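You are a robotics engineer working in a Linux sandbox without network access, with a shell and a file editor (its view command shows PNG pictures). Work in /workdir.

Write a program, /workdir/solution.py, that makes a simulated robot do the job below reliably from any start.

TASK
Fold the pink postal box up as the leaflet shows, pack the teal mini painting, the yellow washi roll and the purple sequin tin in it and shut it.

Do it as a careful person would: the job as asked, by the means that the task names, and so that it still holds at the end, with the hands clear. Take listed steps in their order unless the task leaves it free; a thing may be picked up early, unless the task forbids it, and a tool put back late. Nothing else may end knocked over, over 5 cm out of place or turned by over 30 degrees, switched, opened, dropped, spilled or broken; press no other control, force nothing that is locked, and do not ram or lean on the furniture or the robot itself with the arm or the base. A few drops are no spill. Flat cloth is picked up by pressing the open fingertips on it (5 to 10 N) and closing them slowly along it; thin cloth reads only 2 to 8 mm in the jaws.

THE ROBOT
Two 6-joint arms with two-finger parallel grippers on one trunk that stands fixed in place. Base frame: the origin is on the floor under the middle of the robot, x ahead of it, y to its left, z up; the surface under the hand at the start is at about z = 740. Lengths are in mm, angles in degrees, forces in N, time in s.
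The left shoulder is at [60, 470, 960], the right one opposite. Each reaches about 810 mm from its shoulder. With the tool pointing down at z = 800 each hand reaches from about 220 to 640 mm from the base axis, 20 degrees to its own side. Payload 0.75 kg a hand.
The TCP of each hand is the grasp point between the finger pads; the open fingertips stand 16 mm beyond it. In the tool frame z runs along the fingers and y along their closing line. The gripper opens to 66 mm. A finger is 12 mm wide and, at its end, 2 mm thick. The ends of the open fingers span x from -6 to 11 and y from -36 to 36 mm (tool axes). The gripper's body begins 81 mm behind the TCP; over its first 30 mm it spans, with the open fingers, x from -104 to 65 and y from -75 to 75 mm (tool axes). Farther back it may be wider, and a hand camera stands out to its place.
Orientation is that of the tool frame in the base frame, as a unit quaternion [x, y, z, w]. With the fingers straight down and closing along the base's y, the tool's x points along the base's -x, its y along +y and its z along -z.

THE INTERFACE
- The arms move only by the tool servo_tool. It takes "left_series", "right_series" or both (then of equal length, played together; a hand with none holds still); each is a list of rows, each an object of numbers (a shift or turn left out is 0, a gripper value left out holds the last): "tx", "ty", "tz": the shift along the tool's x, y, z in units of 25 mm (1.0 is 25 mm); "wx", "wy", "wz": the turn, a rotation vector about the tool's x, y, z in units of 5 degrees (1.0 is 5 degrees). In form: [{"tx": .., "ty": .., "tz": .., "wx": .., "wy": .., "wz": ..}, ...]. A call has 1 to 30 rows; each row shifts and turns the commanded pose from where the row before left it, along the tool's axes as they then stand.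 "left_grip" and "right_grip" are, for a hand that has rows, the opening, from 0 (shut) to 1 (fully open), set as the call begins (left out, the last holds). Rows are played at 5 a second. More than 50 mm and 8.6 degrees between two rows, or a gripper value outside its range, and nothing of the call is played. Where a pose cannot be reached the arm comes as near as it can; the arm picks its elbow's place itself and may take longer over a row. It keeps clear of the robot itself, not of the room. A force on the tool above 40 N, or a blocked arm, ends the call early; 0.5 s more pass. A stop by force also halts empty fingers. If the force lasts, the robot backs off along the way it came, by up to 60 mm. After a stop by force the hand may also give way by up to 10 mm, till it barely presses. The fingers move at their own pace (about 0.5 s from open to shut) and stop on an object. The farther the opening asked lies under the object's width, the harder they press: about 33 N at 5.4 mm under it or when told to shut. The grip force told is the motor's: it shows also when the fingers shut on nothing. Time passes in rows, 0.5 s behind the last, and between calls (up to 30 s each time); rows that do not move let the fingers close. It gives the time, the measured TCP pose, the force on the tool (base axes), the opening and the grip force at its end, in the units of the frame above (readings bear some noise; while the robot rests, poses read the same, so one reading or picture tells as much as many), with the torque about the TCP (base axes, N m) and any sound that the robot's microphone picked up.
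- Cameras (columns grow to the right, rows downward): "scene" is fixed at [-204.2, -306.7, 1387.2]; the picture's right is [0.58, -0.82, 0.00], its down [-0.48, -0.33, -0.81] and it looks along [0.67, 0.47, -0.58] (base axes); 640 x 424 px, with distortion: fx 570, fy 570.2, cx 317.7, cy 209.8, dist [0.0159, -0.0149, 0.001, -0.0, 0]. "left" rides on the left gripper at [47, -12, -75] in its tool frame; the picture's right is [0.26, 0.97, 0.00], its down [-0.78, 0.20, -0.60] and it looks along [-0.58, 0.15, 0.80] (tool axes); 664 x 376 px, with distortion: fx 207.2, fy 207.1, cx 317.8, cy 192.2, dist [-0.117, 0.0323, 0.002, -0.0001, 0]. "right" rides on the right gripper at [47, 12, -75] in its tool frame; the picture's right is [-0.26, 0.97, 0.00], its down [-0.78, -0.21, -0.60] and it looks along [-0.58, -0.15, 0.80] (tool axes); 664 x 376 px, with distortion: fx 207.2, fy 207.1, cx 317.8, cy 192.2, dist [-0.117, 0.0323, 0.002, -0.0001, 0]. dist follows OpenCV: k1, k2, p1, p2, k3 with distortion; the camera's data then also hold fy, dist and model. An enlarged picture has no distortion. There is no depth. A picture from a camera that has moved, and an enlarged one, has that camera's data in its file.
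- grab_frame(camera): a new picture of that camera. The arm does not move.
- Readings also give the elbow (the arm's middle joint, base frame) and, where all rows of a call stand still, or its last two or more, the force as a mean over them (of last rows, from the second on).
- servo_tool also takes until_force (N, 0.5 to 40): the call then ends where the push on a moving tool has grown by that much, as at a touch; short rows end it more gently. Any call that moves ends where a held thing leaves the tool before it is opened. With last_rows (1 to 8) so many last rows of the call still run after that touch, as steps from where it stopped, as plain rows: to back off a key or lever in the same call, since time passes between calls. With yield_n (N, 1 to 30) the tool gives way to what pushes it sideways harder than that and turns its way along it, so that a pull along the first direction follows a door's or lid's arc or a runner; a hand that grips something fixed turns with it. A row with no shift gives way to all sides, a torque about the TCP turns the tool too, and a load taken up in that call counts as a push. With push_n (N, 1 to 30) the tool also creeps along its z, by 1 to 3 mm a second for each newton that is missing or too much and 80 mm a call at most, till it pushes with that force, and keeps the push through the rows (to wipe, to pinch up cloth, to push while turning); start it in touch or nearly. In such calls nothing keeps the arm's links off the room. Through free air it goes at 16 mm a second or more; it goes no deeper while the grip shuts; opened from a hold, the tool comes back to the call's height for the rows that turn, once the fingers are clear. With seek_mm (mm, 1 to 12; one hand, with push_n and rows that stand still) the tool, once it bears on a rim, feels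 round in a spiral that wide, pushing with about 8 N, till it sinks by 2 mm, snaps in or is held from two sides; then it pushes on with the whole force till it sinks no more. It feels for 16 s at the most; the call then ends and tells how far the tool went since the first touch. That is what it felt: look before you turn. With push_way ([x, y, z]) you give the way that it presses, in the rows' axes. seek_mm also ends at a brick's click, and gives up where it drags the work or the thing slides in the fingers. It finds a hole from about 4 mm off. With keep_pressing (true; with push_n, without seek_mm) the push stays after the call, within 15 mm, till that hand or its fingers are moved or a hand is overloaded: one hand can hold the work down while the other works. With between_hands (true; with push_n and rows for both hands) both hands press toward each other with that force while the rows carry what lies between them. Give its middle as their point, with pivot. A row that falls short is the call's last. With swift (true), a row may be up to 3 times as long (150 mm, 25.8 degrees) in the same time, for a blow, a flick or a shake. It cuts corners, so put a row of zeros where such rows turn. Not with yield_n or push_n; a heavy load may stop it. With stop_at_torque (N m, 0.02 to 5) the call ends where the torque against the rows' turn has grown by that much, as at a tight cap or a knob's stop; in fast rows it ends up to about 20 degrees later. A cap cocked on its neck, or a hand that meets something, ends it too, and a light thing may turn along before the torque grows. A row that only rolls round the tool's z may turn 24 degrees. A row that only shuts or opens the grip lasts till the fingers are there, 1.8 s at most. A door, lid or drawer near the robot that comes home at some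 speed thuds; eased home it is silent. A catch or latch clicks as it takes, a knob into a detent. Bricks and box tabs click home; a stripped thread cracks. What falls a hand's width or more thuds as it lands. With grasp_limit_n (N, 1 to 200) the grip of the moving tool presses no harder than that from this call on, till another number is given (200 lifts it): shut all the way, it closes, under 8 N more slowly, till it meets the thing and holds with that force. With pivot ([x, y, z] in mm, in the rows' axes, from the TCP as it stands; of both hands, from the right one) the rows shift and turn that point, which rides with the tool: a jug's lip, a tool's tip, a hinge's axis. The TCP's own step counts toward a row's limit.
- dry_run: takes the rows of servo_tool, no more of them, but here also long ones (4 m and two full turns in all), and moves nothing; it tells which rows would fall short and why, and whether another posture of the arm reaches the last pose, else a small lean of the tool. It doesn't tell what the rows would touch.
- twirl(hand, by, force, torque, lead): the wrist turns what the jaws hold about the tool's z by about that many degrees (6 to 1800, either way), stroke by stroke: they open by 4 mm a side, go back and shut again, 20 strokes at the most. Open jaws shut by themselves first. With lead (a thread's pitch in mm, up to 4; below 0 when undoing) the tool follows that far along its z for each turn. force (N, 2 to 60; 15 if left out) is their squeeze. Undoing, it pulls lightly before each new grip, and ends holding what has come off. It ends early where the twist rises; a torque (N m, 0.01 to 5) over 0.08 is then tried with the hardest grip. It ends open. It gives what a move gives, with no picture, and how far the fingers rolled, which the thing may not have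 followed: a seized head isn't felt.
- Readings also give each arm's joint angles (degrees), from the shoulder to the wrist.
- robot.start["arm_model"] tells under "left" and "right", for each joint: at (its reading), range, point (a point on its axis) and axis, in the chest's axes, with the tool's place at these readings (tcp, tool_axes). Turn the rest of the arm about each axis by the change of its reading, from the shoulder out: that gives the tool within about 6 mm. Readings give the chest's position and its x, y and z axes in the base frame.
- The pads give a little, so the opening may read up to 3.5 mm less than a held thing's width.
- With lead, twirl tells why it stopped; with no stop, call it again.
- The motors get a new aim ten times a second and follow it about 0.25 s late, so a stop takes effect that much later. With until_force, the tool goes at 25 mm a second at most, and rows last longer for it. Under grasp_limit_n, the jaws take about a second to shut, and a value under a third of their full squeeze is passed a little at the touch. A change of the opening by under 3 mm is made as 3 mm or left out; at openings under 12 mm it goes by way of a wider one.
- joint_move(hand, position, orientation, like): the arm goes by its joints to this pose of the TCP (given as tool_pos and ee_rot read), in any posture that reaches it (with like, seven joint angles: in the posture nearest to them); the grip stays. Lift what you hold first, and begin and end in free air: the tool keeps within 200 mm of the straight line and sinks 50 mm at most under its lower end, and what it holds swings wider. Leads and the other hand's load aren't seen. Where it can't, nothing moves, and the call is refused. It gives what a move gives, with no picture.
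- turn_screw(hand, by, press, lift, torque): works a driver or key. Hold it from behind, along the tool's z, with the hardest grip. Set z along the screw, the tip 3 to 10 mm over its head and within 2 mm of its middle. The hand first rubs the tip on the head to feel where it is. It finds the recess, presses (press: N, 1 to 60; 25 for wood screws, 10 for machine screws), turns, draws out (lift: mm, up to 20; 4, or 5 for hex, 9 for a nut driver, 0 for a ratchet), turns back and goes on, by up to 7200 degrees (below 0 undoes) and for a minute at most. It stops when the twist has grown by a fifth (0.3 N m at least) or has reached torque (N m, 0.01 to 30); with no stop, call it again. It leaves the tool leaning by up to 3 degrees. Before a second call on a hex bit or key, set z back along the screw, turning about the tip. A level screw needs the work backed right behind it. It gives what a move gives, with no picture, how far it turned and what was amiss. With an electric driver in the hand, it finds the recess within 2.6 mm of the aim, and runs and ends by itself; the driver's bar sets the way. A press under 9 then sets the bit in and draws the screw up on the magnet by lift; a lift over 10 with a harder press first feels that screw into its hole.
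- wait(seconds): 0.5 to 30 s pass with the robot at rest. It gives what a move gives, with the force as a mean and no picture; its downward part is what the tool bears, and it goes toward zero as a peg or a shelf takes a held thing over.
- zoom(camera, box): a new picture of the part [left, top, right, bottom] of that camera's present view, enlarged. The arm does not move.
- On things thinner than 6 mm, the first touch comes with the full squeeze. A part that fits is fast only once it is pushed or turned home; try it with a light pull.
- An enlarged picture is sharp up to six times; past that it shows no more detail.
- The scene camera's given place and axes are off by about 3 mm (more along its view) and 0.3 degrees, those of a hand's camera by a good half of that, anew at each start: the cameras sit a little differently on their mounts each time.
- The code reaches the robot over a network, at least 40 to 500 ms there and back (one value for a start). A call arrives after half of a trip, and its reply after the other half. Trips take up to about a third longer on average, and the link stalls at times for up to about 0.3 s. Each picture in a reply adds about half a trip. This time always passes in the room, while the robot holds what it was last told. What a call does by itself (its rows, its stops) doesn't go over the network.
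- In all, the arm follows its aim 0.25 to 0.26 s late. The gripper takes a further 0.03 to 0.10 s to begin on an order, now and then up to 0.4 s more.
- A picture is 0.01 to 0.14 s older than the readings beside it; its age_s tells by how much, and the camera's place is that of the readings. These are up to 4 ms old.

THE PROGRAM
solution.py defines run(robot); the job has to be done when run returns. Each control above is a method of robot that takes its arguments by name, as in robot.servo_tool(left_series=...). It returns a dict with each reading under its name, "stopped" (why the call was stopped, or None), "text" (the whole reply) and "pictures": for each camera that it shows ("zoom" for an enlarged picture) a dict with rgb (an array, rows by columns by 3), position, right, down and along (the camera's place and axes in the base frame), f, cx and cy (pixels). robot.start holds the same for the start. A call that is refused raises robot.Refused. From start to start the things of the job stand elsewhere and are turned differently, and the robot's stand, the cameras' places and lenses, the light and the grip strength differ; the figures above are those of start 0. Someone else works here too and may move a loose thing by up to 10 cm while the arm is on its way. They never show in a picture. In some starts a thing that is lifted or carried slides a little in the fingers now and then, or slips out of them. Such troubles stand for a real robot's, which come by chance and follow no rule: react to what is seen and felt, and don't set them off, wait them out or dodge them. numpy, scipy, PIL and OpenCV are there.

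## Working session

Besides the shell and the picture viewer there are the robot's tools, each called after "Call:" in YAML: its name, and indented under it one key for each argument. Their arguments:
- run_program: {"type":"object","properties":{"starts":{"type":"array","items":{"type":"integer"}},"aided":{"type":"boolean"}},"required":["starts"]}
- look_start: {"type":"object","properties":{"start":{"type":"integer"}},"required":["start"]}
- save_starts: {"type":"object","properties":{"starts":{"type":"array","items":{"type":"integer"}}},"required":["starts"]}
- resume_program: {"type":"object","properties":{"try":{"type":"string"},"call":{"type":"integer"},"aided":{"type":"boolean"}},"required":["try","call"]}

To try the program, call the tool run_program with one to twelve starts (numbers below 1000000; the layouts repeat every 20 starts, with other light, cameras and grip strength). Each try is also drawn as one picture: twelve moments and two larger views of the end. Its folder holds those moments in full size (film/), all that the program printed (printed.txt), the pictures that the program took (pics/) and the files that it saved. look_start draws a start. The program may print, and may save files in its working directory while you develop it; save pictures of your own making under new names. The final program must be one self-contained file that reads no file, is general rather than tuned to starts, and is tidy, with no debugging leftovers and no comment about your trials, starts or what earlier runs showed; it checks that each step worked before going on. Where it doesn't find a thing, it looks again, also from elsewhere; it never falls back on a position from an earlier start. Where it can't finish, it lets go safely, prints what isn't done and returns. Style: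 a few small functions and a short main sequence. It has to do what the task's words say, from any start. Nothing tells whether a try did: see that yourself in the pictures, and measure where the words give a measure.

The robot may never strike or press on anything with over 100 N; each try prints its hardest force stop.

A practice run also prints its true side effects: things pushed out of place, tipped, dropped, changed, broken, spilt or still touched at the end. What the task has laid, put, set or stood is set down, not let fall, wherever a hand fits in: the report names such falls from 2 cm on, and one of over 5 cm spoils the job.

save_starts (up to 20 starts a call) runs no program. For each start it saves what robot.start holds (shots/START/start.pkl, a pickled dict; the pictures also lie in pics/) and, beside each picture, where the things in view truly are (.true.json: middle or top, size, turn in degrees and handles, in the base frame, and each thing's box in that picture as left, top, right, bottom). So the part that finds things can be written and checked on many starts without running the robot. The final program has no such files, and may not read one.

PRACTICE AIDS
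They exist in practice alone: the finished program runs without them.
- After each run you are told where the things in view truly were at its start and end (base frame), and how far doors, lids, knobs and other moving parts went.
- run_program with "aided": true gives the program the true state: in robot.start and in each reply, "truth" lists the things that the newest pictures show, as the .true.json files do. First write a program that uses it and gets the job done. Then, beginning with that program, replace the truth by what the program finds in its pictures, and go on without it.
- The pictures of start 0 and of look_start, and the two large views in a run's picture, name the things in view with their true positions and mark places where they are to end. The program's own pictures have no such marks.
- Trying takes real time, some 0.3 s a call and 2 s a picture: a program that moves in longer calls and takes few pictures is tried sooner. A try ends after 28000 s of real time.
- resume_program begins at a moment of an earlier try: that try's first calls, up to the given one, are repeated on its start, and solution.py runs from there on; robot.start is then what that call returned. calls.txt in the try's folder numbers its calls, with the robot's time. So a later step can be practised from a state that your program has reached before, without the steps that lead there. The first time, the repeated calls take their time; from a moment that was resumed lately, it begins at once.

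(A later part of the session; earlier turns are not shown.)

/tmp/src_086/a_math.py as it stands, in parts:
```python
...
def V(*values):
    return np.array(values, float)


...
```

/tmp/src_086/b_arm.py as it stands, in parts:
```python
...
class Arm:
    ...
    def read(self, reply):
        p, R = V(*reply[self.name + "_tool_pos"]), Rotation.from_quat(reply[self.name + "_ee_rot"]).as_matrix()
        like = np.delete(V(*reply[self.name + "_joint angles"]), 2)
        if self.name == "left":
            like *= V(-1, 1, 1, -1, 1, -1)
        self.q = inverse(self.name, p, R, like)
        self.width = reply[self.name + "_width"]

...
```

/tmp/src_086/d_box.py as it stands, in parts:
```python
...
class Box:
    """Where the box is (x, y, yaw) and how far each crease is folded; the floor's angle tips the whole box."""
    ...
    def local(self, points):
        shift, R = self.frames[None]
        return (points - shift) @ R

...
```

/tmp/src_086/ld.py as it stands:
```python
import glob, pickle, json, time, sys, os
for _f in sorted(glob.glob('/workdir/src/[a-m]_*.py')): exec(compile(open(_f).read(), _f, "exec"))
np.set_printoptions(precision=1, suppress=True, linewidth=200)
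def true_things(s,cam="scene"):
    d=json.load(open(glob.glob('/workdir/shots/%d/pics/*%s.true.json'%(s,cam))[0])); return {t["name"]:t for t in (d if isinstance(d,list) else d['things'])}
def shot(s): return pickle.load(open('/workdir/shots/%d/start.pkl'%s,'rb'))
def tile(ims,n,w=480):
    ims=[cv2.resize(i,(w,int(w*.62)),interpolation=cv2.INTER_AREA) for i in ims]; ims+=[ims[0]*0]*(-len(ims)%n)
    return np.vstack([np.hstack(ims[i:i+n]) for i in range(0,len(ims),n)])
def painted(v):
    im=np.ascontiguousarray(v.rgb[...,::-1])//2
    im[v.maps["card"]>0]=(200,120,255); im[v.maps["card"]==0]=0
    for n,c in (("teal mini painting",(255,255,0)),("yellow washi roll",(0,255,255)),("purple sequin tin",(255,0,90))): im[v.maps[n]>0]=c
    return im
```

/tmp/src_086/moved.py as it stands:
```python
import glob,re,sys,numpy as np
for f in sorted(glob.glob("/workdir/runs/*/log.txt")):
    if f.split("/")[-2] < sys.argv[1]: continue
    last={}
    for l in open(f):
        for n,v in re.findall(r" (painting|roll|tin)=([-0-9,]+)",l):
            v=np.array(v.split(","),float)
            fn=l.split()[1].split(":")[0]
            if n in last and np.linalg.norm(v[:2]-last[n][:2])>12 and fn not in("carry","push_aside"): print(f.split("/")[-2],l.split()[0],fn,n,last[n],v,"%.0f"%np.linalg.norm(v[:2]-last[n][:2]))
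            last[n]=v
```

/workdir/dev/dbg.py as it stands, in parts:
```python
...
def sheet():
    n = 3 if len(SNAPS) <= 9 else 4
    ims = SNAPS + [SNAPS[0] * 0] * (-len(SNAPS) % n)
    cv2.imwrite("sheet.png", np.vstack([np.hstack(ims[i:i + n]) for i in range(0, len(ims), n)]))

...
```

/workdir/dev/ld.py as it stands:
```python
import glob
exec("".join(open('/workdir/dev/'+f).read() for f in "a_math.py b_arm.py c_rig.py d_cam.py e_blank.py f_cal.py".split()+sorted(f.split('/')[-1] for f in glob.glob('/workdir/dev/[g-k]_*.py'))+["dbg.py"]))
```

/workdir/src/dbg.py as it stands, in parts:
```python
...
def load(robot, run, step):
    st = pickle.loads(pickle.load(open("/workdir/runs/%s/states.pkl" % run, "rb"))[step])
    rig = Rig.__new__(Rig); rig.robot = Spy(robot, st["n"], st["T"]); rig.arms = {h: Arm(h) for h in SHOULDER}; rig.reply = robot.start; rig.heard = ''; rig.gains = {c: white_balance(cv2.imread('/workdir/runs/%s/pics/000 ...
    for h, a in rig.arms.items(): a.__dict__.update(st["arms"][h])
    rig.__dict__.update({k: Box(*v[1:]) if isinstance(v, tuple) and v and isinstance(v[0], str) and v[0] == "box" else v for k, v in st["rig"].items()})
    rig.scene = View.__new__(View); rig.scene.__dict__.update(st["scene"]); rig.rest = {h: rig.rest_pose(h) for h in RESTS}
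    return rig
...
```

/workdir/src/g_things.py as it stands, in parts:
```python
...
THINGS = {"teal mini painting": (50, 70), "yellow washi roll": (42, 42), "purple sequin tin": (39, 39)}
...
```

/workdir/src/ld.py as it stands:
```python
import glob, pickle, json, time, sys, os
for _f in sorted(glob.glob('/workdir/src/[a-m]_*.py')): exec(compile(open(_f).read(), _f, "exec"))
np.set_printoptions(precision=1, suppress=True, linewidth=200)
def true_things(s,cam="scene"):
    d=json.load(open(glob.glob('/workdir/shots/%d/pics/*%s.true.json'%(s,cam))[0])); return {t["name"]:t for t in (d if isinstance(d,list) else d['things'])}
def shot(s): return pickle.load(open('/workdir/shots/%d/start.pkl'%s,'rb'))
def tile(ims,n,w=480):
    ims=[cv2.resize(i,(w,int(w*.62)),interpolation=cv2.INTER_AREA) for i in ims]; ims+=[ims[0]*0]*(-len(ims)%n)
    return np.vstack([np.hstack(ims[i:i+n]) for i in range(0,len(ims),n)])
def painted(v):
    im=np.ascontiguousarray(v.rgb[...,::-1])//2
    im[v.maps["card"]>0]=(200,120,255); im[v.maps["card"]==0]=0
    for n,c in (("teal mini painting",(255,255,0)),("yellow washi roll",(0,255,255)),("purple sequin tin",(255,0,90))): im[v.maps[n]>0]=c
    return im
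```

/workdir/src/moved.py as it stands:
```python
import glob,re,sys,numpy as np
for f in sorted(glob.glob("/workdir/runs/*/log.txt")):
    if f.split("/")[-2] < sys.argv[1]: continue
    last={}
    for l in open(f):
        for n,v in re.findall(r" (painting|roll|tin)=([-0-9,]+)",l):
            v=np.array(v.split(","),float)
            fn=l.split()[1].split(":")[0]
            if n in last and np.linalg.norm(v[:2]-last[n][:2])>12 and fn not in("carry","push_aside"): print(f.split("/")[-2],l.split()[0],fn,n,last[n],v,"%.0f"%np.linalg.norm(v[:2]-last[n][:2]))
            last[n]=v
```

Call:
run_program:
  starts: [110,142,137,116,104,45,113,114,118,115]
  aided: true

```text
start 110: the program ran to its end; ended at 138 s after 82 calls; force stops 0; side effects: none; picture: runs/091_start110/film.png
truly, at the start (base frame, mm): pink postal box middle [358.0, 238.0, 749.0], turned 2.0 degrees; teal mini painting middle [402.0, -25.0, 756.0], turned -95.0 degrees; pink postal box inside top [358.0, 239.0, 751.0], turned 2.0 degrees; yellow washi roll middle [353.0, -100.0, 756.0], turned 103.0 degrees; purple sequin tin middle [428.0, -187.0, 752.0], turned 37.0 degrees; pink postal box inner wall middle [363.0, 60.0, 749.0], turned to 0.0 degrees (shut 90.0, open 0.0); parcel project board middle [343.0, 244.0, 744.0], turned -88.0 degrees; pink postal box front wall middle [361.0, 136.0, 749.0], turned to -0.0 degrees (shut 90.0, open 0.0); pink postal box left side middle [251.0, 235.0, 749.0], turned to -0.0 degrees (shut 90.0, open 0.0); pink postal box right side middle [464.0, 241.0, 749.0], turned to -0.0 degrees (shut 90.0, open 0.0); pink postal box back wall middle [355.0, 340.0, 749.0], turned to -0.0 degrees (shut 90.0, open 0.0); pink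 postal box wall top middle [362.0, 98.0, 749.0], turned to 0.0 degrees (shut 90.0, open 0.0); pink postal box left front ear middle [254.0, 142.0, 749.0], turned to -0.0 degrees (shut 90.0, open 0.0); pink postal box right front ear middle [467.0, 148.0, 749.0], turned to -0.0 degrees (shut 90.0, open 0.0); pink postal box left back ear middle [249.0, 328.0, 749.0], turned to 0.0 degrees (shut 90.0, open 0.0); pink postal box right back ear middle [462.0, 334.0, 749.0], turned to 0.0 degrees (shut 90.0, open 0.0)
truly, at the end (base frame, mm): pink postal box middle [358.0, 238.0, 749.0], turned 2.0 degrees; teal mini painting middle [402.0, -25.0, 756.0], turned -95.0 degrees; pink postal box inside top [358.0, 239.0, 751.0], turned 2.0 degrees; yellow washi roll middle [353.0, -100.0, 756.0], turned 103.0 degrees; purple sequin tin middle [428.0, -187.0, 752.0], turned 37.0 degrees; pink postal box lid flap middle [350.0, 527.0, 749.0], turned to -0.0 degrees (shut 90.0, open 0.0); pink postal box lid middle [352.0, 436.0, 749.0], turned to 0.0 degrees (shut 90.0, open 0.0); pink postal box right lid wing middle [444.0, 442.0, 749.0], turned to 0.0 degrees (shut 90.0, open 0.0); pink postal box left lid wing middle [260.0, 436.0, 749.0], turned to 0.0 degrees (shut 90.0, open 0.0); pink postal box back wall middle [355.0, 340.0, 749.0], turned to -0.0 degrees (shut 90.0, open 0.0); pink postal box right back ear middle [462.0, 334.0, 749.0], turned to 0.0 degrees (shut 90.0, open 0.0); pink postal box left back ear middle [249.0, 328.0, 749.0], turned to 0.0 degrees (shut 90.0, open 0.0); parcel project board middle [343.0, 244.0, 744.0], turned -88.0 degrees; pink postal box right side middle [464.0, 241.0, 749.0], turned to -0.0 degrees (shut 90.0, open 0.0); pink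 postal box left side middle [251.0, 235.0, 749.0], turned to -0.0 degrees (shut 90.0, open 0.0); pink postal box front wall middle [361.0, 136.0, 749.0], turned to -0.0 degrees (shut 90.0, open 0.0)
truly, parts that move: pink postal box inner wall turns from 90 (shut) to 0 (open) degrees: 0 at the start, 0 to 0 on the way, 0 at the end; pink postal box front wall turns from 90 (shut) to 0 (open) degrees: -0 at the start, -0 to -0 on the way, -0 at the end; pink postal box left side turns from 90 (shut) to 0 (open) degrees: -0 at the start, -0 to -0 on the way, -0 at the end; pink postal box right side turns from 90 (shut) to 0 (open) degrees: -0 at the start, -0 to -0 on the way, -0 at the end; pink postal box back wall turns from 90 (shut) to 0 (open) degrees: -0 at the start, -0 to -0 on the way, -0 at the end; pink postal box wall top turns from 90 (shut) to 0 (open) degrees: 0 at the start, 0 to 0 on the way, 0 at the end; pink postal box left front ear turns from 90 (shut) to 0 (open) degrees: -0 at the start, -0 to -0 on the way, -0 at the end; pink postal box right front ear turns from 90 (shut) to 0 (open) degrees: -0 at the start, -0 to -0 on the way, -0 at the end
FAILED [21] step 0 get_bearings:802/calibrate:795 the left hand's pictures of the blank do not agree
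FAILED [50] step 0 get_bearings:802/calibrate:795 the left hand's pictures of the blank do not agree
FAILED [79] step 0 get_bearings:802/calibrate:795 the left hand's pictures of the blank do not agree
steps 0:0 END call 82 real 95 s

start 142: the program ran to its end; ended at 1252 s after 524 calls; force stops 0; side effects: none; picture: runs/091_start142/film.png
truly, at the start (base frame, mm): pink postal box middle [464.0, 196.0, 749.0], turned 0.0 degrees; teal mini painting middle [567.0, -118.0, 756.0], turned -128.0 degrees; pink postal box inside top [464.0, 198.0, 751.0], turned 0.0 degrees; yellow washi roll middle [578.0, 19.0, 756.0], turned -15.0 degrees; purple sequin tin middle [459.0, -77.0, 756.0], turned -126.0 degrees; pink postal box inner wall middle [464.0, 18.0, 749.0], turned to 0.0 degrees (shut 90.0, open 0.0); pink postal box wall top middle [464.0, 56.0, 749.0], turned to 0.0 degrees (shut 90.0, open 0.0); pink postal box left side middle [357.0, 196.0, 749.0], turned to -0.0 degrees (shut 90.0, open 0.0); pink postal box left front ear middle [358.0, 103.0, 749.0], turned to -0.0 degrees (shut 90.0, open 0.0); pink postal box front wall middle [464.0, 94.0, 749.0], turned to -0.0 degrees (shut 90.0, open 0.0); pink postal box left back ear middle [357.0, 288.0, 749.0], turned to 0.0 degrees (shut 90.0, open 0.0); parcel project board middle [449.0, 203.0, 744.0], turned -90.0 degrees; pink postal box back wall middle [463.0, 298.0, 749.0], turned to -0.0 degrees (shut 90.0, open 0.0); pink postal box right front ear middle [571.0, 104.0, 749.0], turned to -0.0 degrees (shut 90.0, open 0.0); pink postal box left lid wing middle [371.0, 397.0, 749.0], turned to 0.0 degrees (shut 90.0, open 0.0); pink postal box right side middle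 [570.0, 196.0, 749.0], turned to -0.0 degrees (shut 90.0, open 0.0)
truly, at the end (base frame, mm): pink postal box middle [411.0, 218.0, 749.0], turned 0.0 degrees; pink postal box inside top [411.0, 219.0, 751.0], turned 0.0 degrees; pink postal box back wall middle [411.0, 285.0, 785.0], turned to 88.2 degrees (shut 90.0, open 0.0); pink postal box lid middle [411.0, 225.0, 819.0], turned to 91.9 degrees (shut 90.0, open 0.0); pink postal box left lid wing middle [344.0, 222.0, 795.0], turned to 91.5 degrees (shut 90.0, open 0.0); pink postal box left side middle [339.0, 218.0, 785.0], turned to 90.4 degrees (shut 90.0, open 0.0); pink postal box right lid wing middle [477.0, 221.0, 795.0], turned to 91.5 degrees (shut 90.0, open 0.0)
truly, parts that move: pink postal box inner wall turns from 90 (shut) to 0 (open) degrees: 0 at the start, 0 to 110.3 on the way, 95.5 at the end; pink postal box wall top turns from 90 (shut) to 0 (open) degrees: 0 at the start, -0.1 to 97.7 on the way, 83.9 at the end; pink postal box left side turns from 90 (shut) to 0 (open) degrees: -0 at the start, -0 to 148.3 on the way, 90.4 at the end; pink postal box left front ear turns from 90 (shut) to 0 (open) degrees: -0 at the start, -27.8 to 157 on the way, 89.6 at the end; pink postal box front wall turns from 90 (shut) to 0 (open) degrees: -0 at the start, -1.2 to 90.4 on the way, 89.6 at the end; pink postal box left back ear turns from 90 (shut) to 0 (open) degrees: 0 at the start, -27.8 to 157.9 on the way, 90.1 at the end; pink postal box back wall turns from 90 (shut) to 0 (open) degrees: -0 at the start, -2.3 to 90.5 on the way, 88.2 at the end; pink postal box right front ear turns from 90 (shut) to 0 (open) degrees: -0 at the start, -22.3 to 158.2 on the way, 89.6 at the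 end
DONE
steps 0:0 1:44 2:92 3:107 4:119 5:134 6:149 7:164 8:180 9:207 10:226 11:266 12:297 13:316 14:336 15:357 16:369 17:417 18:460 19:496 END call 524 real 1323 s

start 137: the program ran to its end; ended at 1189 s after 533 calls; force stops 0; side effects: none; picture: runs/091_start137/film.png
truly, at the start (base frame, mm): pink postal box middle [350.0, 184.0, 749.0], turned 0.0 degrees; teal mini painting middle [436.0, -219.0, 756.0], turned -100.0 degrees; pink postal box inside top [350.0, 185.0, 751.0], turned 0.0 degrees; yellow washi roll middle [511.0, -120.0, 753.0], turned -16.0 degrees; purple sequin tin middle [309.0, -106.0, 756.0], turned -25.0 degrees; parcel project board middle [335.0, 191.0, 744.0], turned -90.0 degrees; pink postal box front wall middle [349.0, 82.0, 749.0], turned to -0.0 degrees (shut 90.0, open 0.0); pink postal box left side middle [243.0, 185.0, 749.0], turned to -0.0 degrees (shut 90.0, open 0.0); pink postal box left front ear middle [243.0, 92.0, 749.0], turned to -0.0 degrees (shut 90.0, open 0.0); pink postal box wall top middle [349.0, 44.0, 749.0], turned to 0.0 degrees (shut 90.0, open 0.0); pink postal box back wall middle [351.0, 286.0, 749.0], turned to -0.0 degrees (shut 90.0, open 0.0); pink postal box right side middle [456.0, 183.0, 749.0], turned to -0.0 degrees (shut 90.0, open 0.0); pink postal box right front ear middle [456.0, 90.0, 749.0], turned to -0.0 degrees (shut 90.0, open 0.0); pink postal box inner wall middle [348.0, 6.0, 749.0], turned to 0.0 degrees (shut 90.0, open 0.0); pink postal box left back ear middle [244.0, 277.0, 749.0], turned to 0.0 degrees (shut 90.0, open 0.0); pink postal box right back ear middle [457.0, 276.0, 749.0], turned to 0.0 degrees (shut 90.0, open 0.0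)
truly, at the end (base frame, mm): folded teal t-shirt middle [521.0, -659.0, 770.0], turned -89.0 degrees; folded teal t-shirt middle [527.0, -653.0, 750.0], turned -91.0 degrees; pink postal box back wall middle [362.0, 278.0, 785.0], turned to 88.3 degrees (shut 90.0, open 0.0); pink postal box lid middle [362.0, 217.0, 818.0], turned to 93.3 degrees (shut 90.0, open 0.0); pink postal box left lid wing middle [295.0, 215.0, 793.0], turned to 90.4 degrees (shut 90.0, open 0.0); pink postal box left side middle [291.0, 210.0, 785.0], turned to 90.3 degrees (shut 90.0, open 0.0); pink postal box right lid wing middle [429.0, 215.0, 793.0], turned to 91.2 degrees (shut 90.0, open 0.0); pink postal box right side middle [434.0, 210.0, 785.0], turned to 89.8 degrees (shut 90.0, open 0.0)
truly, parts that move: pink postal box front wall turns from 90 (shut) to 0 (open) degrees: -0 at the start, -2.7 to 90.4 on the way, 89.6 at the end; pink postal box left side turns from 90 (shut) to 0 (open) degrees: -0 at the start, -0 to 148.4 on the way, 90.3 at the end; pink postal box left front ear turns from 90 (shut) to 0 (open) degrees: -0 at the start, -27.8 to 156.9 on the way, 89.6 at the end; pink postal box wall top turns from 90 (shut) to 0 (open) degrees: 0 at the start, -0.1 to 96.7 on the way, 94.8 at the end; pink postal box back wall turns from 90 (shut) to 0 (open) degrees: -0 at the start, -3 to 90.5 on the way, 88.3 at the end; pink postal box right side turns from 90 (shut) to 0 (open) degrees: -0 at the start, -0 to 147.4 on the way, 89.8 at the end; pink postal box right front ear turns from 90 (shut) to 0 (open) degrees: -0 at the start, -25.8 to 156.9 on the way, 89.6 at the end; pink postal box inner wall turns from 90 (shut) to 0 (open) degrees: 0 at the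 start, 0 to 110.1 on the way, 84.6 at the end
FAILED [373] step 16 teal mini painting pack:1515/carry:1452/travel:374 stopped in row 5 (right hand): the held thing left the tool; the commanded pose is now the measured one
FAILED [480] step 18 purple sequin tin pack:1511/carry:1450 the purple sequin tin is not in the left hand
DONE
steps 0:0 1:42 2:90 3:105 4:117 5:132 6:148 7:163 8:179 9:206 10:219 11:259 12:290 13:309 14:329 15:350 16:361 17:422 18:455 19:505 END call 533 real 1250 s

start 116: the program ran to its end; ended at 1402 s after 527 calls; force stops 0; side effects: none; picture: runs/091_start116/film.png
truly, at the start (base frame, mm): pink postal box middle [406.0, 261.0, 749.0], turned 0.0 degrees; teal mini painting middle [527.0, -29.0, 756.0], turned -43.0 degrees; pink postal box inside top [406.0, 262.0, 751.0], turned 0.0 degrees; yellow washi roll middle [310.0, 74.0, 756.0], turned -155.0 degrees; purple sequin tin middle [384.0, -133.0, 756.0], turned 171.0 degrees; pink postal box inner wall middle [405.0, 83.0, 749.0], turned to 0.0 degrees (shut 90.0, open 0.0); pink postal box wall top middle [405.0, 121.0, 749.0], turned to 0.0 degrees (shut 90.0, open 0.0); pink postal box front wall middle [405.0, 159.0, 749.0], turned to -0.0 degrees (shut 90.0, open 0.0); pink postal box left side middle [299.0, 262.0, 749.0], turned to -0.0 degrees (shut 90.0, open 0.0); pink postal box left front ear middle [299.0, 169.0, 749.0], turned to -0.0 degrees (shut 90.0, open 0.0); parcel project board middle [391.0, 268.0, 744.0], turned -90.0 degrees; pink postal box left back ear middle [300.0, 354.0, 749.0], turned to 0.0 degrees (shut 90.0, open 0.0); pink postal box back wall middle [407.0, 363.0, 749.0], turned to -0.0 degrees (shut 90.0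, open 0.0); pink postal box right side middle [513.0, 260.0, 749.0], turned to -0.0 degrees (shut 90.0, open 0.0); pink postal box right front ear middle [512.0, 167.0, 749.0], turned to -0.0 degrees (shut 90.0, open 0.0); pink postal box right back ear middle [513.0, 353.0, 749.0], turned to 0.0 degrees (shut 90.0, open 0.0)
truly, at the end (base frame, mm): pink postal box middle [390.0, 217.0, 750.0], turned 0.0 degrees; pink postal box left lid wing middle [323.0, 221.0, 793.0], turned to 89.9 degrees (shut 90.0, open 0.0); pink postal box left side middle [319.0, 217.0, 785.0], turned to 90.5 degrees (shut 90.0, open 0.0); pink postal box left back ear middle [348.0, 280.0, 784.0], turned to 90.0 degrees (shut 90.0, open 0.0); pink postal box lid middle [390.0, 224.0, 818.0], turned to 92.9 degrees (shut 90.0, open 0.0); pink postal box back wall middle [389.0, 285.0, 785.0], turned to 88.3 degrees (shut 90.0, open 0.0); pink postal box wall top middle [390.0, 153.0, 819.0], turned to 94.7 degrees (shut 90.0, open 0.0); pink postal box lid flap middle [390.0, 162.0, 787.0], turned to 87.0 degrees (shut 90.0, open 0.0); pink postal box inner wall middle [390.0, 157.0, 784.0], turned to 84.7 degrees (shut 90.0, open 0.0); pink postal box front wall middle [390.0, 150.0, 785.0], turned to 89.6 degrees (shut 90.0, open 0.0); parcel project board middle [391.0, 267.0, 744.0], turned -90.0 degrees; pink postal box right lid wing middle [457.0, 222.0, 793.0], turned to 90.3 degrees (shut 90.0, open 0.0)
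truly, parts that move: pink postal box inner wall turns from 90 (shut) to 0 (open) degrees: 0 at the start, 0 to 109.5 on the way, 84.7 at the end; pink postal box wall top turns from 90 (shut) to 0 (open) degrees: 0 at the start, -0.1 to 96.5 on the way, 94.7 at the end; pink postal box front wall turns from 90 (shut) to 0 (open) degrees: -0 at the start, -1.3 to 90.4 on the way, 89.6 at the end; pink postal box left side turns from 90 (shut) to 0 (open) degrees: -0 at the start, -0 to 148.2 on the way, 90.5 at the end; pink postal box left front ear turns from 90 (shut) to 0 (open) degrees: -0 at the start, -27.8 to 156.6 on the way, 89.6 at the end; pink postal box left back ear turns from 90 (shut) to 0 (open) degrees: 0 at the start, -27.8 to 159.2 on the way, 90 at the end; pink postal box back wall turns from 90 (shut) to 0 (open) degrees: -0 at the start, -3.7 to 90.4 on the way, 88.3 at the end; pink postal box right side turns from 90 (shut) to 0 (open) degrees: -0 at the start, -0 to 147.2 on the way, 89.8 at the end
DONE
steps 0:0 1:42 2:96 3:113 4:128 5:145 6:162 7:179 8:196 9:224 10:240 11:277 12:313 13:335 14:357 15:381 16:393 17:436 18:459 19:499 END call 527 real 1419 s

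start 104: the program ran to its end; ended at 1241 s after 490 calls; force stops 0; side effects: none; picture: runs/091_start104/film.png
truly, at the start (base frame, mm): pink postal box middle [457.0, 131.0, 749.0], turned 0.0 degrees; teal mini painting middle [581.0, -217.0, 756.0], turned -52.0 degrees; pink postal box inside top [457.0, 133.0, 751.0], turned 0.0 degrees; yellow washi roll middle [563.0, -99.0, 756.0], turned -47.0 degrees; purple sequin tin middle [399.0, -202.0, 756.0], turned 160.0 degrees; pink postal box inner wall middle [457.0, -47.0, 749.0], turned to 0.0 degrees (shut 90.0, open 0.0); pink postal box wall top middle [457.0, -9.0, 749.0], turned to 0.0 degrees (shut 90.0, open 0.0); pink postal box left side middle [350.0, 131.0, 749.0], turned to -0.0 degrees (shut 90.0, open 0.0); pink postal box left front ear middle [350.0, 39.0, 749.0], turned to -0.0 degrees (shut 90.0, open 0.0); pink postal box left back ear middle [350.0, 224.0, 749.0], turned to 0.0 degrees (shut 90.0, open 0.0); pink postal box front wall middle [457.0, 29.0, 749.0], turned to -0.0 degrees (shut 90.0, open 0.0); parcel project board middle [442.0, 138.0, 744.0], turned -90.0 degrees; pink postal box back wall middle [457.0, 233.0, 749.0], turned to -0.0 degrees (shut 90.0, open 0.0); pink postal box left lid wing middle [365.0, 333.0, 749.0], turned to 0.0 degrees (shut 90.0, open 0.0); pink postal box right front ear middle [563.0, 38.0, 749.0], turned to -0.0 degrees (shut 90.0, open 0.0); pink postal box lid middle [457.0, 330.0, 749.0], turned to -0.0 degrees (shut 90.0, open 0.0)
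truly, at the end (base frame, mm): pink postal box middle [404.0, 207.0, 749.0], turned 0.0 degrees; pink postal box left back ear middle [362.0, 270.0, 784.0], turned to 90.0 degrees (shut 90.0, open 0.0); pink postal box back wall middle [404.0, 275.0, 785.0], turned to 88.2 degrees (shut 90.0, open 0.0); pink postal box lid middle [404.0, 214.0, 819.0], turned to 92.3 degrees (shut 90.0, open 0.0); pink postal box left lid wing middle [337.0, 212.0, 794.0], turned to 91.0 degrees (shut 90.0, open 0.0); pink postal box left side middle [332.0, 207.0, 785.0], turned to 90.0 degrees (shut 90.0, open 0.0); pink postal box right lid wing middle [470.0, 211.0, 794.0], turned to 91.8 degrees (shut 90.0, open 0.0)
truly, parts that move: pink postal box inner wall turns from 90 (shut) to 0 (open) degrees: 0 at the start, 0 to 110.3 on the way, 95.7 at the end; pink postal box wall top turns from 90 (shut) to 0 (open) degrees: 0 at the start, -0.1 to 97.7 on the way, 83.7 at the end; pink postal box left side turns from 90 (shut) to 0 (open) degrees: -0 at the start, -0 to 147.4 on the way, 90 at the end; pink postal box left front ear turns from 90 (shut) to 0 (open) degrees: -0 at the start, -25.8 to 157.2 on the way, 89.6 at the end; pink postal box left back ear turns from 90 (shut) to 0 (open) degrees: 0 at the start, -26 to 158.2 on the way, 90 at the end; pink postal box front wall turns from 90 (shut) to 0 (open) degrees: -0 at the start, -2.5 to 90.4 on the way, 89.6 at the end; pink postal box back wall turns from 90 (shut) to 0 (open) degrees: -0 at the start, -3.2 to 90.4 on the way, 88.2 at the end; pink postal box left lid wing turns from 90 (shut) to 0 (open) degrees: 0 at the start, -2 to 154.9 on the way, 91 at the end
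DONE
steps 0:0 1:44 2:92 3:106 4:118 5:133 6:149 7:164 8:180 9:206 10:219 11:259 12:290 13:309 14:329 15:350 16:361 17:396 18:429 19:462 END call 490 real 1340 s

start 45: the program ran to its end; ended at 1451 s after 524 calls; force stops 1, the hardest at 40 N; side effects: none; picture: runs/091_start45/film.png
truly, at the start (base frame, mm): pink postal box middle [455.0, 266.0, 749.0], turned -1.0 degrees; teal mini painting middle [389.0, -133.0, 756.0], turned -173.0 degrees; pink postal box inside top [455.0, 268.0, 751.0], turned -1.0 degrees; yellow washi roll middle [382.0, 11.0, 756.0], turned 11.0 degrees; purple sequin tin middle [355.0, -57.0, 756.0], turned 83.0 degrees; pink postal box left front ear middle [347.0, 174.0, 749.0], turned to -0.0 degrees (shut 90.0, open 0.0); pink postal box left side middle [348.0, 267.0, 749.0], turned to -0.0 degrees (shut 90.0, open 0.0); pink postal box inner wall middle [453.0, 88.0, 749.0], turned to 0.0 degrees (shut 90.0, open 0.0); pink postal box front wall middle [454.0, 164.0, 749.0], turned to -0.0 degrees (shut 90.0, open 0.0); pink postal box wall top middle [453.0, 126.0, 749.0], turned to 0.0 degrees (shut 90.0, open 0.0); parcel project board middle [440.0, 273.0, 744.0], turned -91.0 degrees; pink postal box left back ear middle [349.0, 360.0, 749.0], turned to 0.0 degrees (shut 90.0, open 0.0); pink postal box right front ear middle [560.0, 172.0, 749.0], turned to -0.0 degrees (shut 90.0, open 0.0); pink postal box back wall middle [456.0, 368.0, 749.0], turned to -0.0 degrees (shut 90.0, open 0.0); pink postal box right side middle [561.0, 265.0, 749.0], turned to -0.0 degrees (shut 90.0, open 0.0); pink postal box right back ear middle [562.0, 358.0, 749.0], turned to 0.0 degrees (shut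 90.0, open 0.0)
truly, at the end (base frame, mm): pink postal box inside top [396.0, 224.0, 751.0], turned 0.0 degrees; pink postal box left lid wing middle [329.0, 226.0, 796.0], turned to 91.1 degrees (shut 90.0, open 0.0); pink postal box left side middle [324.0, 222.0, 785.0], turned to 89.9 degrees (shut 90.0, open 0.0); pink postal box left back ear middle [354.0, 285.0, 785.0], turned to 89.8 degrees (shut 90.0, open 0.0); pink postal box lid middle [396.0, 229.0, 821.0], turned to 90.8 degrees (shut 90.0, open 0.0); pink postal box back wall middle [396.0, 290.0, 785.0], turned to 88.2 degrees (shut 90.0, open 0.0); pink postal box wall top middle [396.0, 159.0, 820.0], turned to 79.8 degrees (shut 90.0, open 0.0); pink postal box lid flap middle [396.0, 167.0, 792.0], turned to 89.1 degrees (shut 90.0, open 0.0); pink postal box inner wall middle [396.0, 163.0, 786.0], turned to 99.6 degrees (shut 90.0, open 0.0); pink postal box front wall middle [396.0, 155.0, 785.0], turned to 89.7 degrees (shut 90.0, open 0.0); pink postal box right lid wing middle [463.0, 226.0, 796.0], turned to 90.7 degrees (shut 90.0, open 0.0)
truly, parts that move: pink postal box left front ear turns from 90 (shut) to 0 (open) degrees: -0 at the start, -28.4 to 157 on the way, 89.6 at the end; pink postal box left side turns from 90 (shut) to 0 (open) degrees: -0 at the start, -0.1 to 148.7 on the way, 89.9 at the end; pink postal box inner wall turns from 90 (shut) to 0 (open) degrees: 0 at the start, 0 to 110.3 on the way, 99.6 at the end; pink postal box front wall turns from 90 (shut) to 0 (open) degrees: -0 at the start, -1.9 to 90.4 on the way, 89.7 at the end; pink postal box wall top turns from 90 (shut) to 0 (open) degrees: 0 at the start, -0.1 to 97.4 on the way, 79.8 at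 the end; pink postal box left back ear turns from 90 (shut) to 0 (open) degrees: 0 at the start, -28.8 to 158.5 on the way, 89.8 at the end; pink postal box right front ear turns from 90 (shut) to 0 (open) degrees: -0 at the start, -25 to 158.1 on the way, 89.6 at the end; pink postal box back wall turns from 90 (shut) to 0 (open) degrees: -0 at the start, -3.1 to 90.4 on the way, 88.2 at the end
FAILED [266] step 10 roll_front:1201/latch_front:1182 stopped in row 18 (right hand): the force on the tool passed its limit at 40 N (the readings are from after th
DONE
steps 0:0 1:42 2:96 3:113 4:128 5:145 6:162 7:180 8:197 9:225 10:241 11:284 12:320 13:342 14:364 15:389 16:401 17:442 18:462 19:496 END call 524 real 1508 s

start 113: the program ran to its end; ended at 1292 s after 510 calls; force stops 0; side effects: none; picture: runs/091_start113/film.png
truly, at the start (base frame, mm): pink postal box middle [404.0, 235.0, 749.0], turned 1.0 degrees; teal mini painting middle [315.0, -33.0, 756.0], turned -24.0 degrees; pink postal box inside top [404.0, 236.0, 751.0], turned 1.0 degrees; yellow washi roll middle [510.0, 60.0, 756.0], turned 2.0 degrees; purple sequin tin middle [458.0, -110.0, 756.0], turned 47.0 degrees; pink postal box back wall middle [403.0, 336.0, 749.0], turned to -0.0 degrees (shut 90.0, open 0.0); pink postal box right back ear middle [510.0, 328.0, 749.0], turned to 0.0 degrees (shut 90.0, open 0.0); pink postal box right side middle [511.0, 236.0, 749.0], turned to -0.0 degrees (shut 90.0, open 0.0); parcel project board middle [389.0, 241.0, 744.0], turned -89.0 degrees; pink postal box lid middle [402.0, 433.0, 749.0], turned to -0.0 degrees (shut 90.0, open 0.0); pink postal box right lid wing middle [494.0, 437.0, 749.0], turned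 to 0.0 degrees (shut 90.0, open 0.0); pink postal box left back ear middle [297.0, 326.0, 749.0], turned to 0.0 degrees (shut 90.0, open 0.0); pink postal box left side middle [297.0, 233.0, 749.0], turned to -0.0 degrees (shut 90.0, open 0.0); pink postal box left lid wing middle [310.0, 435.0, 749.0], turned to 0.0 degrees (shut 90.0, open 0.0); pink postal box right front ear middle [512.0, 143.0, 749.0], turned to -0.0 degrees (shut 90.0, open 0.0); pink postal box inner wall middle [406.0, 56.0, 749.0], turned to 0.0 degrees (shut 90.0, open 0.0)
truly, at the end (base frame, mm): pink postal box middle [403.0, 225.0, 749.0], turned 0.0 degrees; pink postal box back wall middle [403.0, 292.0, 785.0], turned to 88.3 degrees (shut 90.0, open 0.0); pink postal box lid middle [403.0, 232.0, 819.0], turned to 92.6 degrees (shut 90.0, open 0.0); pink postal box left lid wing middle [336.0, 229.0, 794.0], turned to 91.0 degrees (shut 90.0, open 0.0); pink postal box left side middle [332.0, 225.0, 785.0], turned to 90.4 degrees (shut 90.0, open 0.0)
truly, parts that move: pink postal box back wall turns from 90 (shut) to 0 (open) degrees: -0 at the start, -1.8 to 90.4 on the way, 88.3 at the end; pink postal box right back ear turns from 90 (shut) to 0 (open) degrees: 0 at the start, -26.1 to 160.3 on the way, 90.8 at the end; pink postal box right side turns from 90 (shut) to 0 (open) degrees: -0 at the start, -0 to 147.4 on the way, 90.5 at the end; pink postal box lid turns from 90 (shut) to 0 (open) degrees: -0 at the start, -2.1 to 92.6 on the way, 92.6 at the end; pink postal box right lid wing turns from 90 (shut) to 0 (open) degrees: 0 at the start, -0.6 to 154.8 on the way, 91.8 at the end; pink postal box left back ear turns from 90 (shut) to 0 (open) degrees: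 0 at the start, -27.8 to 158.2 on the way, 90.7 at the end; pink postal box left side turns from 90 (shut) to 0 (open) degrees: -0 at the start, -0.1 to 147.9 on the way, 90.4 at the end; pink postal box left lid wing turns from 90 (shut) to 0 (open) degrees: 0 at the start, 0 to 154.3 on the way, 91 at the end
DONE
steps 0:0 1:43 2:91 3:106 4:118 5:133 6:149 7:164 8:180 9:209 10:225 11:266 12:298 13:317 14:337 15:359 16:370 17:412 18:445 19:482 END call 510 real 1315 s

start 114: the program ran to its end; ended at 1362 s after 532 calls; force stops 0; side effects: none; picture: runs/091_start114/film.png
truly, at the start (base frame, mm): pink postal box middle [399.0, 179.0, 749.0], turned 0.0 degrees; teal mini painting middle [409.0, -229.0, 756.0], turned 132.0 degrees; pink postal box inside top [399.0, 180.0, 751.0], turned 0.0 degrees; yellow washi roll middle [499.0, -200.0, 756.0], turned 83.0 degrees; purple sequin tin middle [562.0, -122.0, 753.0], turned -13.0 degrees; pink postal box left front ear middle [292.0, 86.0, 749.0], turned to -0.0 degrees (shut 90.0, open 0.0); pink postal box inner wall middle [398.0, 0.0, 749.0], turned to 0.0 degrees (shut 90.0, open 0.0); pink postal box left side middle [292.0, 179.0, 749.0], turned to -0.0 degrees (shut 90.0, open 0.0); pink postal box front wall middle [398.0, 77.0, 749.0], turned to -0.0 degrees (shut 90.0, open 0.0); pink postal box wall top middle [398.0, 38.0, 749.0], turned to 0.0 degrees (shut 90.0, open 0.0); parcel project board middle [384.0, 185.0, 744.0], turned -90.0 degrees; pink postal box left back ear middle [293.0, 272.0, 749.0], turned to 0.0 degrees (shut 90.0, open 0.0); pink postal box back wall middle [400.0, 280.0, 749.0], turned to -0.0 degrees (shut 90.0, open 0.0); pink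 postal box right front ear middle [505.0, 85.0, 749.0], turned to -0.0 degrees (shut 90.0, open 0.0); pink postal box right side middle [506.0, 178.0, 749.0], turned to -0.0 degrees (shut 90.0, open 0.0); pink postal box right back ear middle [506.0, 271.0, 749.0], turned to 0.0 degrees (shut 90.0, open 0.0)
truly, at the end (base frame, mm): pink postal box middle [401.0, 214.0, 749.0], turned 0.0 degrees; pink postal box back wall middle [402.0, 282.0, 785.0], turned to 88.3 degrees (shut 90.0, open 0.0); pink postal box lid middle [401.0, 221.0, 817.0], turned to 93.6 degrees (shut 90.0, open 0.0); pink postal box left lid wing middle [335.0, 220.0, 793.0], turned to 91.7 degrees (shut 90.0, open 0.0); pink postal box left side middle [330.0, 215.0, 785.0], turned to 90.4 degrees (shut 90.0, open 0.0)
truly, parts that move: pink postal box left front ear turns from 90 (shut) to 0 (open) degrees: -0 at the start, -27.8 to 157.4 on the way, 89.6 at the end; pink postal box inner wall turns from 90 (shut) to 0 (open) degrees: 0 at the start, 0 to 110.6 on the way, 84.8 at the end; pink postal box left side turns from 90 (shut) to 0 (open) degrees: -0 at the start, -0 to 148.3 on the way, 90.4 at the end; pink postal box front wall turns from 90 (shut) to 0 (open) degrees: -0 at the start, -2.3 to 90.4 on the way, 89.6 at the end; pink postal box wall top turns from 90 (shut) to 0 (open) degrees: 0 at the start, -0.1 to 97.7 on the way, 94.6 at the end; pink postal box left back ear turns from 90 (shut) to 0 (open) degrees: 0 at the start, -27.8 to 158.6 on the way, 90.5 at the end; pink postal box back wall turns from 90 (shut) to 0 (open) degrees: -0 at the start, -4.4 to 90.5 on the way, 88.3 at the end; pink postal box right front ear turns from 90 (shut) to 0 (open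) degrees: -0 at the start, -21.9 to 158.4 on the way, 89.6 at the end
FAILED [395] step 16 teal mini painting pack:1511/carry:1450 the teal mini painting is not in the left hand
DONE
steps 0:0 1:45 2:94 3:111 4:123 5:138 6:153 7:168 8:184 9:212 10:225 11:266 12:298 13:317 14:337 15:359 16:370 17:437 18:471 19:504 END call 532 real 1392 s

start 118: the program ran to its end; ended at 1150 s after 492 calls; force stops 0; side effects: none; picture: runs/091_start118/film.png
truly, at the start (base frame, mm): pink postal box middle [453.0, 237.0, 749.0], turned 1.0 degrees; teal mini painting middle [413.0, -121.0, 756.0], turned 126.0 degrees; pink postal box inside top [453.0, 239.0, 751.0], turned 1.0 degrees; yellow washi roll middle [563.0, -103.0, 756.0], turned 164.0 degrees; purple sequin tin middle [362.0, -36.0, 756.0], turned -64.0 degrees; pink postal box left front ear middle [347.0, 144.0, 749.0], turned to -0.0 degrees (shut 90.0, open 0.0); pink postal box left side middle [346.0, 236.0, 749.0], turned to -0.0 degrees (shut 90.0, open 0.0); pink postal box left back ear middle [345.0, 329.0, 749.0], turned to 0.0 degrees (shut 90.0, open 0.0); parcel project board middle [438.0, 244.0, 744.0], turned -89.0 degrees; pink postal box front wall middle [454.0, 136.0, 749.0], turned to -0.0 degrees (shut 90.0, open 0.0); pink postal box wall top middle [454.0, 97.0, 749.0], turned to 0.0 degrees (shut 90.0, open 0.0); pink postal box inner wall middle [455.0, 59.0, 749.0], turned to 0.0 degrees (shut 90.0, open 0.0); pink postal box back wall middle [452.0, 339.0, 749.0], turned to -0.0 degrees (shut 90.0, open 0.0); pink postal box right front ear middle [560.0, 146.0, 749.0], turned to -0.0 degrees (shut 90.0, open 0.0); pink postal box left lid wing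 middle [359.0, 438.0, 749.0], turned to 0.0 degrees (shut 90.0, open 0.0); pink postal box right side middle [560.0, 239.0, 749.0], turned to -0.0 degrees (shut 90.0, open 0.0)
truly, at the end (base frame, mm): pink postal box middle [405.0, 204.0, 749.0], turned 0.0 degrees; teal mini painting middle [387.0, 185.0, 759.0], turned 92.0 degrees; pink postal box inside top [405.0, 205.0, 751.0], turned 0.0 degrees; pink postal box back wall middle [405.0, 271.0, 785.0], turned to 88.2 degrees (shut 90.0, open 0.0); pink postal box lid middle [405.0, 211.0, 819.0], turned to 91.8 degrees (shut 90.0, open 0.0); pink postal box left lid wing middle [339.0, 208.0, 795.0], turned to 91.1 degrees (shut 90.0, open 0.0); pink postal box left side middle [334.0, 204.0, 785.0], turned to 90.4 degrees (shut 90.0, open 0.0)
truly, parts that move: pink postal box left front ear turns from 90 (shut) to 0 (open) degrees: -0 at the start, -27.8 to 157.1 on the way, 89.6 at the end; pink postal box left side turns from 90 (shut) to 0 (open) degrees: -0 at the start, -0 to 148.2 on the way, 90.4 at the end; pink postal box left back ear turns from 90 (shut) to 0 (open) degrees: 0 at the start, -27.8 to 157.8 on the way, 90.3 at the end; pink postal box front wall turns from 90 (shut) to 0 (open) degrees: -0 at the start, -1.9 to 90.4 on the way, 89.6 at the end; pink postal box wall top turns from 90 (shut) to 0 (open) degrees: 0 at the start, -0.1 to 96.6 on the way, 94.7 at the end; pink postal box inner wall turns from 90 (shut) to 0 (open) degrees: 0 at the start, 0 to 110.6 on the way, 84.7 at the end; pink postal box back wall turns from 90 (shut) to 0 (open) degrees: -0 at the start, -2.3 to 90.4 on the way, 88.2 at the end; pink postal box right front ear turns from 90 (shut) to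 0 (open) degrees: -0 at the start, -22.2 to 157.6 on the way, 89.6 at the end
DONE
steps 0:0 1:43 2:91 3:106 4:118 5:133 6:148 7:163 8:179 9:206 10:219 11:260 12:291 13:310 14:330 15:351 16:362 17:398 18:431 19:464 END call 492 real 1211 s

start 115: the program ran to its end; ended at 1375 s after 533 calls; force stops 0; side effects: none; picture: runs/091_start115/film.png
truly, at the start (base frame, mm): pink postal box middle [420.0, 93.0, 749.0], turned 0.0 degrees; teal mini painting middle [433.0, -330.0, 754.0], turned 26.0 degrees; pink postal box inside top [420.0, 95.0, 751.0], turned 0.0 degrees; yellow washi roll middle [451.0, -193.0, 756.0], turned -12.0 degrees; purple sequin tin middle [344.0, -188.0, 756.0], turned -44.0 degrees; pink postal box left front ear middle [314.0, 1.0, 749.0], turned to -0.0 degrees (shut 90.0, open 0.0); pink postal box left side middle [313.0, 93.0, 749.0], turned to -0.0 degrees (shut 90.0, open 0.0); pink postal box front wall middle [420.0, -9.0, 749.0], turned to -0.0 degrees (shut 90.0, open 0.0); parcel project board middle [405.0, 100.0, 744.0], turned -90.0 degrees; pink postal box wall top middle [420.0, -47.0, 749.0], turned to 0.0 degrees (shut 90.0, open 0.0); pink postal box inner wall middle [420.0, -85.0, 749.0], turned to 0.0 degrees (shut 90.0, open 0.0); pink postal box left back ear middle [314.0, 186.0, 749.0], turned to 0.0 degrees (shut 90.0, open 0.0); pink postal box back wall middle [420.0, 195.0, 749.0], turned to -0.0 degrees (shut 90.0, open 0.0); pink postal box right front ear middle [526.0, 1.0, 749.0], turned to -0.0 degrees (shut 90.0, open 0.0); pink postal box right side middle [527.0, 93.0, 749.0], turned to -0.0 degrees (shut 90.0, open 0.0); pink postal box right back ear middle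 [526.0, 186.0, 749.0], turned to 0.0 degrees (shut 90.0, open 0.0)
truly, at the end (base frame, mm): pink postal box middle [397.0, 189.0, 749.0], turned 0.0 degrees; pink postal box back wall middle [397.0, 257.0, 785.0], turned to 88.3 degrees (shut 90.0, open 0.0); pink postal box lid middle [397.0, 196.0, 818.0], turned to 93.1 degrees (shut 90.0, open 0.0); pink postal box left lid wing middle [331.0, 194.0, 793.0], turned to 90.7 degrees (shut 90.0, open 0.0); pink postal box left side middle [326.0, 189.0, 785.0], turned to 91.0 degrees (shut 90.0, open 0.0)
truly, parts that move: pink postal box left front ear turns from 90 (shut) to 0 (open) degrees: -0 at the start, -29.5 to 156 on the way, 89.6 at the end; pink postal box left side turns from 90 (shut) to 0 (open) degrees: -0 at the start, -0 to 149 on the way, 91 at the end; pink postal box front wall turns from 90 (shut) to 0 (open) degrees: -0 at the start, -2.5 to 90.4 on the way, 89.6 at the end; pink postal box wall top turns from 90 (shut) to 0 (open) degrees: 0 at the start, -0.1 to 97.1 on the way, 94.4 at the end; pink postal box inner wall turns from 90 (shut) to 0 (open) degrees: 0 at the start, 0 to 110.6 on the way, 85 at the end; pink postal box left back ear turns from 90 (shut) to 0 (open) degrees: 0 at the start, -29.9 to 157.8 on the way, 90.6 at the end; pink postal box back wall turns from 90 (shut) to 0 (open) degrees: -0 at the start, -3.2 to 90.4 on the way, 88.3 at the end; pink postal box right front ear turns from 90 (shut) to 0 (open) degrees: -0 at the start, -21.8 to 158.5 on the way, 89.6 at the end
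DONE
steps 0:0 1:45 2:107 3:124 4:136 5:151 6:166 7:181 8:197 9:225 10:238 11:280 12:312 13:331 14:351 15:373 16:384 17:420 18:471 19:505 END call 533 real 1379 s
```

```bash
cd /workdir/src && cat > inbox.py <<'E'
exec(open('ld.py').read())
for run in sum([sorted(glob.glob('/workdir/runs/%s*'%p)) for p in sys.argv[1:]],[]):
    S={k:pickle.loads(v) for k,v in pickle.load(open(run+'/states.pkl','rb')).items()}
    if 19 not in S: continue
    T=S[19]["T"]; b=Box((*T["box"]["centre"][:2],T["box"]["yaw"]))
    print(run[-3:],*("%s(%s t%.0f)"%(n[0],",".join("%.0f"%a for a in b.local(V(*T[n]["centre"]))),T[n]["tilt"]) for n in THINGS),"T:",*("%.0f"%S[k]["T"]["wall top"]["now"] for k in (11,12,14,15,16,19)))
E
python3 inbox.py 087 091; python3 moved.py 091 | cut -c1-150 | head -12; python3 - <<'E'
import cv2,glob,numpy as np
ims=[]
for f in sorted(glob.glob('/workdir/runs/091*/sheet.png')):
    if '110' in f: continue
    im=cv2.imread(f); t=[im[r:r+317,c:c+480] for r in range(0,im.shape[0],317) for c in range(0,im.shape[1],480)]; ims.append(cv2.resize([x for x in t if x.max()>0][-1],(360,238)))
cv2.imwrite('/tmp/o.png',np.vstack([np.hstack(ims[i:i+3]) for i in (0,3,6)]))
E
```

```text
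t59 t(-20,-22,11 t0) y(-11,30,11 t0) p(34,2,11 t0) T: 81 82 82 82 82 82
t60 t(-23,-21,11 t0) y(-9,30,11 t0) p(35,3,11 t0) T: 81 82 82 82 82 82
t63 t(-20,-22,11 t0) y(-10,30,11 t0) p(36,2,11 t0) T: 81 82 82 82 82 82
t66 t(-23,-19,11 t0) y(-12,32,11 t0) p(34,4,11 t0) T: 81 82 82 82 82 82
t69 t(-21,-20,11 t0) y(-11,31,11 t0) p(35,2,11 t0) T: 81 82 82 82 82 82
t70 t(-22,-18,11 t0) y(-10,32,11 t0) p(35,4,11 t0) T: 81 81 81 81 81 81
t71 t(-20,-18,11 t0) y(-10,33,11 t0) p(36,5,11 t0) T: 80 81 81 81 81 81
t77 t(-23,-18,11 t0) y(-12,33,11 t0) p(34,5,11 t0) T: 81 84 84 83 83 83
104 t(-22,-19,11 t0) y(-12,32,11 t0) p(33,5,11 t0) T: 80 82 82 81 81 81
113 t(-21,-19,11 t0) y(-11,33,11 t0) p(34,5,11 t0) T: 81 82 82 82 82 82
114 t(-20,-20,11 t0) y(-10,30,11 t0) p(37,3,11 t0) T: 80 81 81 81 81 81
115 t(-20,-21,11 t0) y(-10,33,11 t0) p(35,5,11 t0) T: 80 81 80 80 80 80
116 t(-21,-17,11 t0) y(-13,32,11 t0) p(33,6,11 t0) T: 82 83 82 82 82 82
118 t(-18,-20,11 t0) y(-9,31,11 t0) p(36,5,11 t0) T: 81 83 82 82 82 82
137 t(-21,-20,11 t0) y(-11,31,11 t0) p(36,3,11 t0) T: 80 81 81 81 81 81
142 t(-23,-22,11 t0) y(-9,30,11 t0) p(34,4,11 t0) T: 80 83 83 83 83 83
t45 t(-22,-18,11 t0) y(-11,31,11 t0) p(35,5,11 t0) T: 80 81 81 80 80 80
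091_start115 [445] aim_at roll [281. -25. 756. -42.   0.] [276. -93. 756. -51.   0.] 68
091_start116 [494] set_down tin [ 436.  225.  850. -171.    0.] [ 423.  222.  775. -171.    0.] 13
091_start45 [292] take_front roll [379.  10. 756.  11.   0.] [322.  -5. 756.  14.   0.] 59
```

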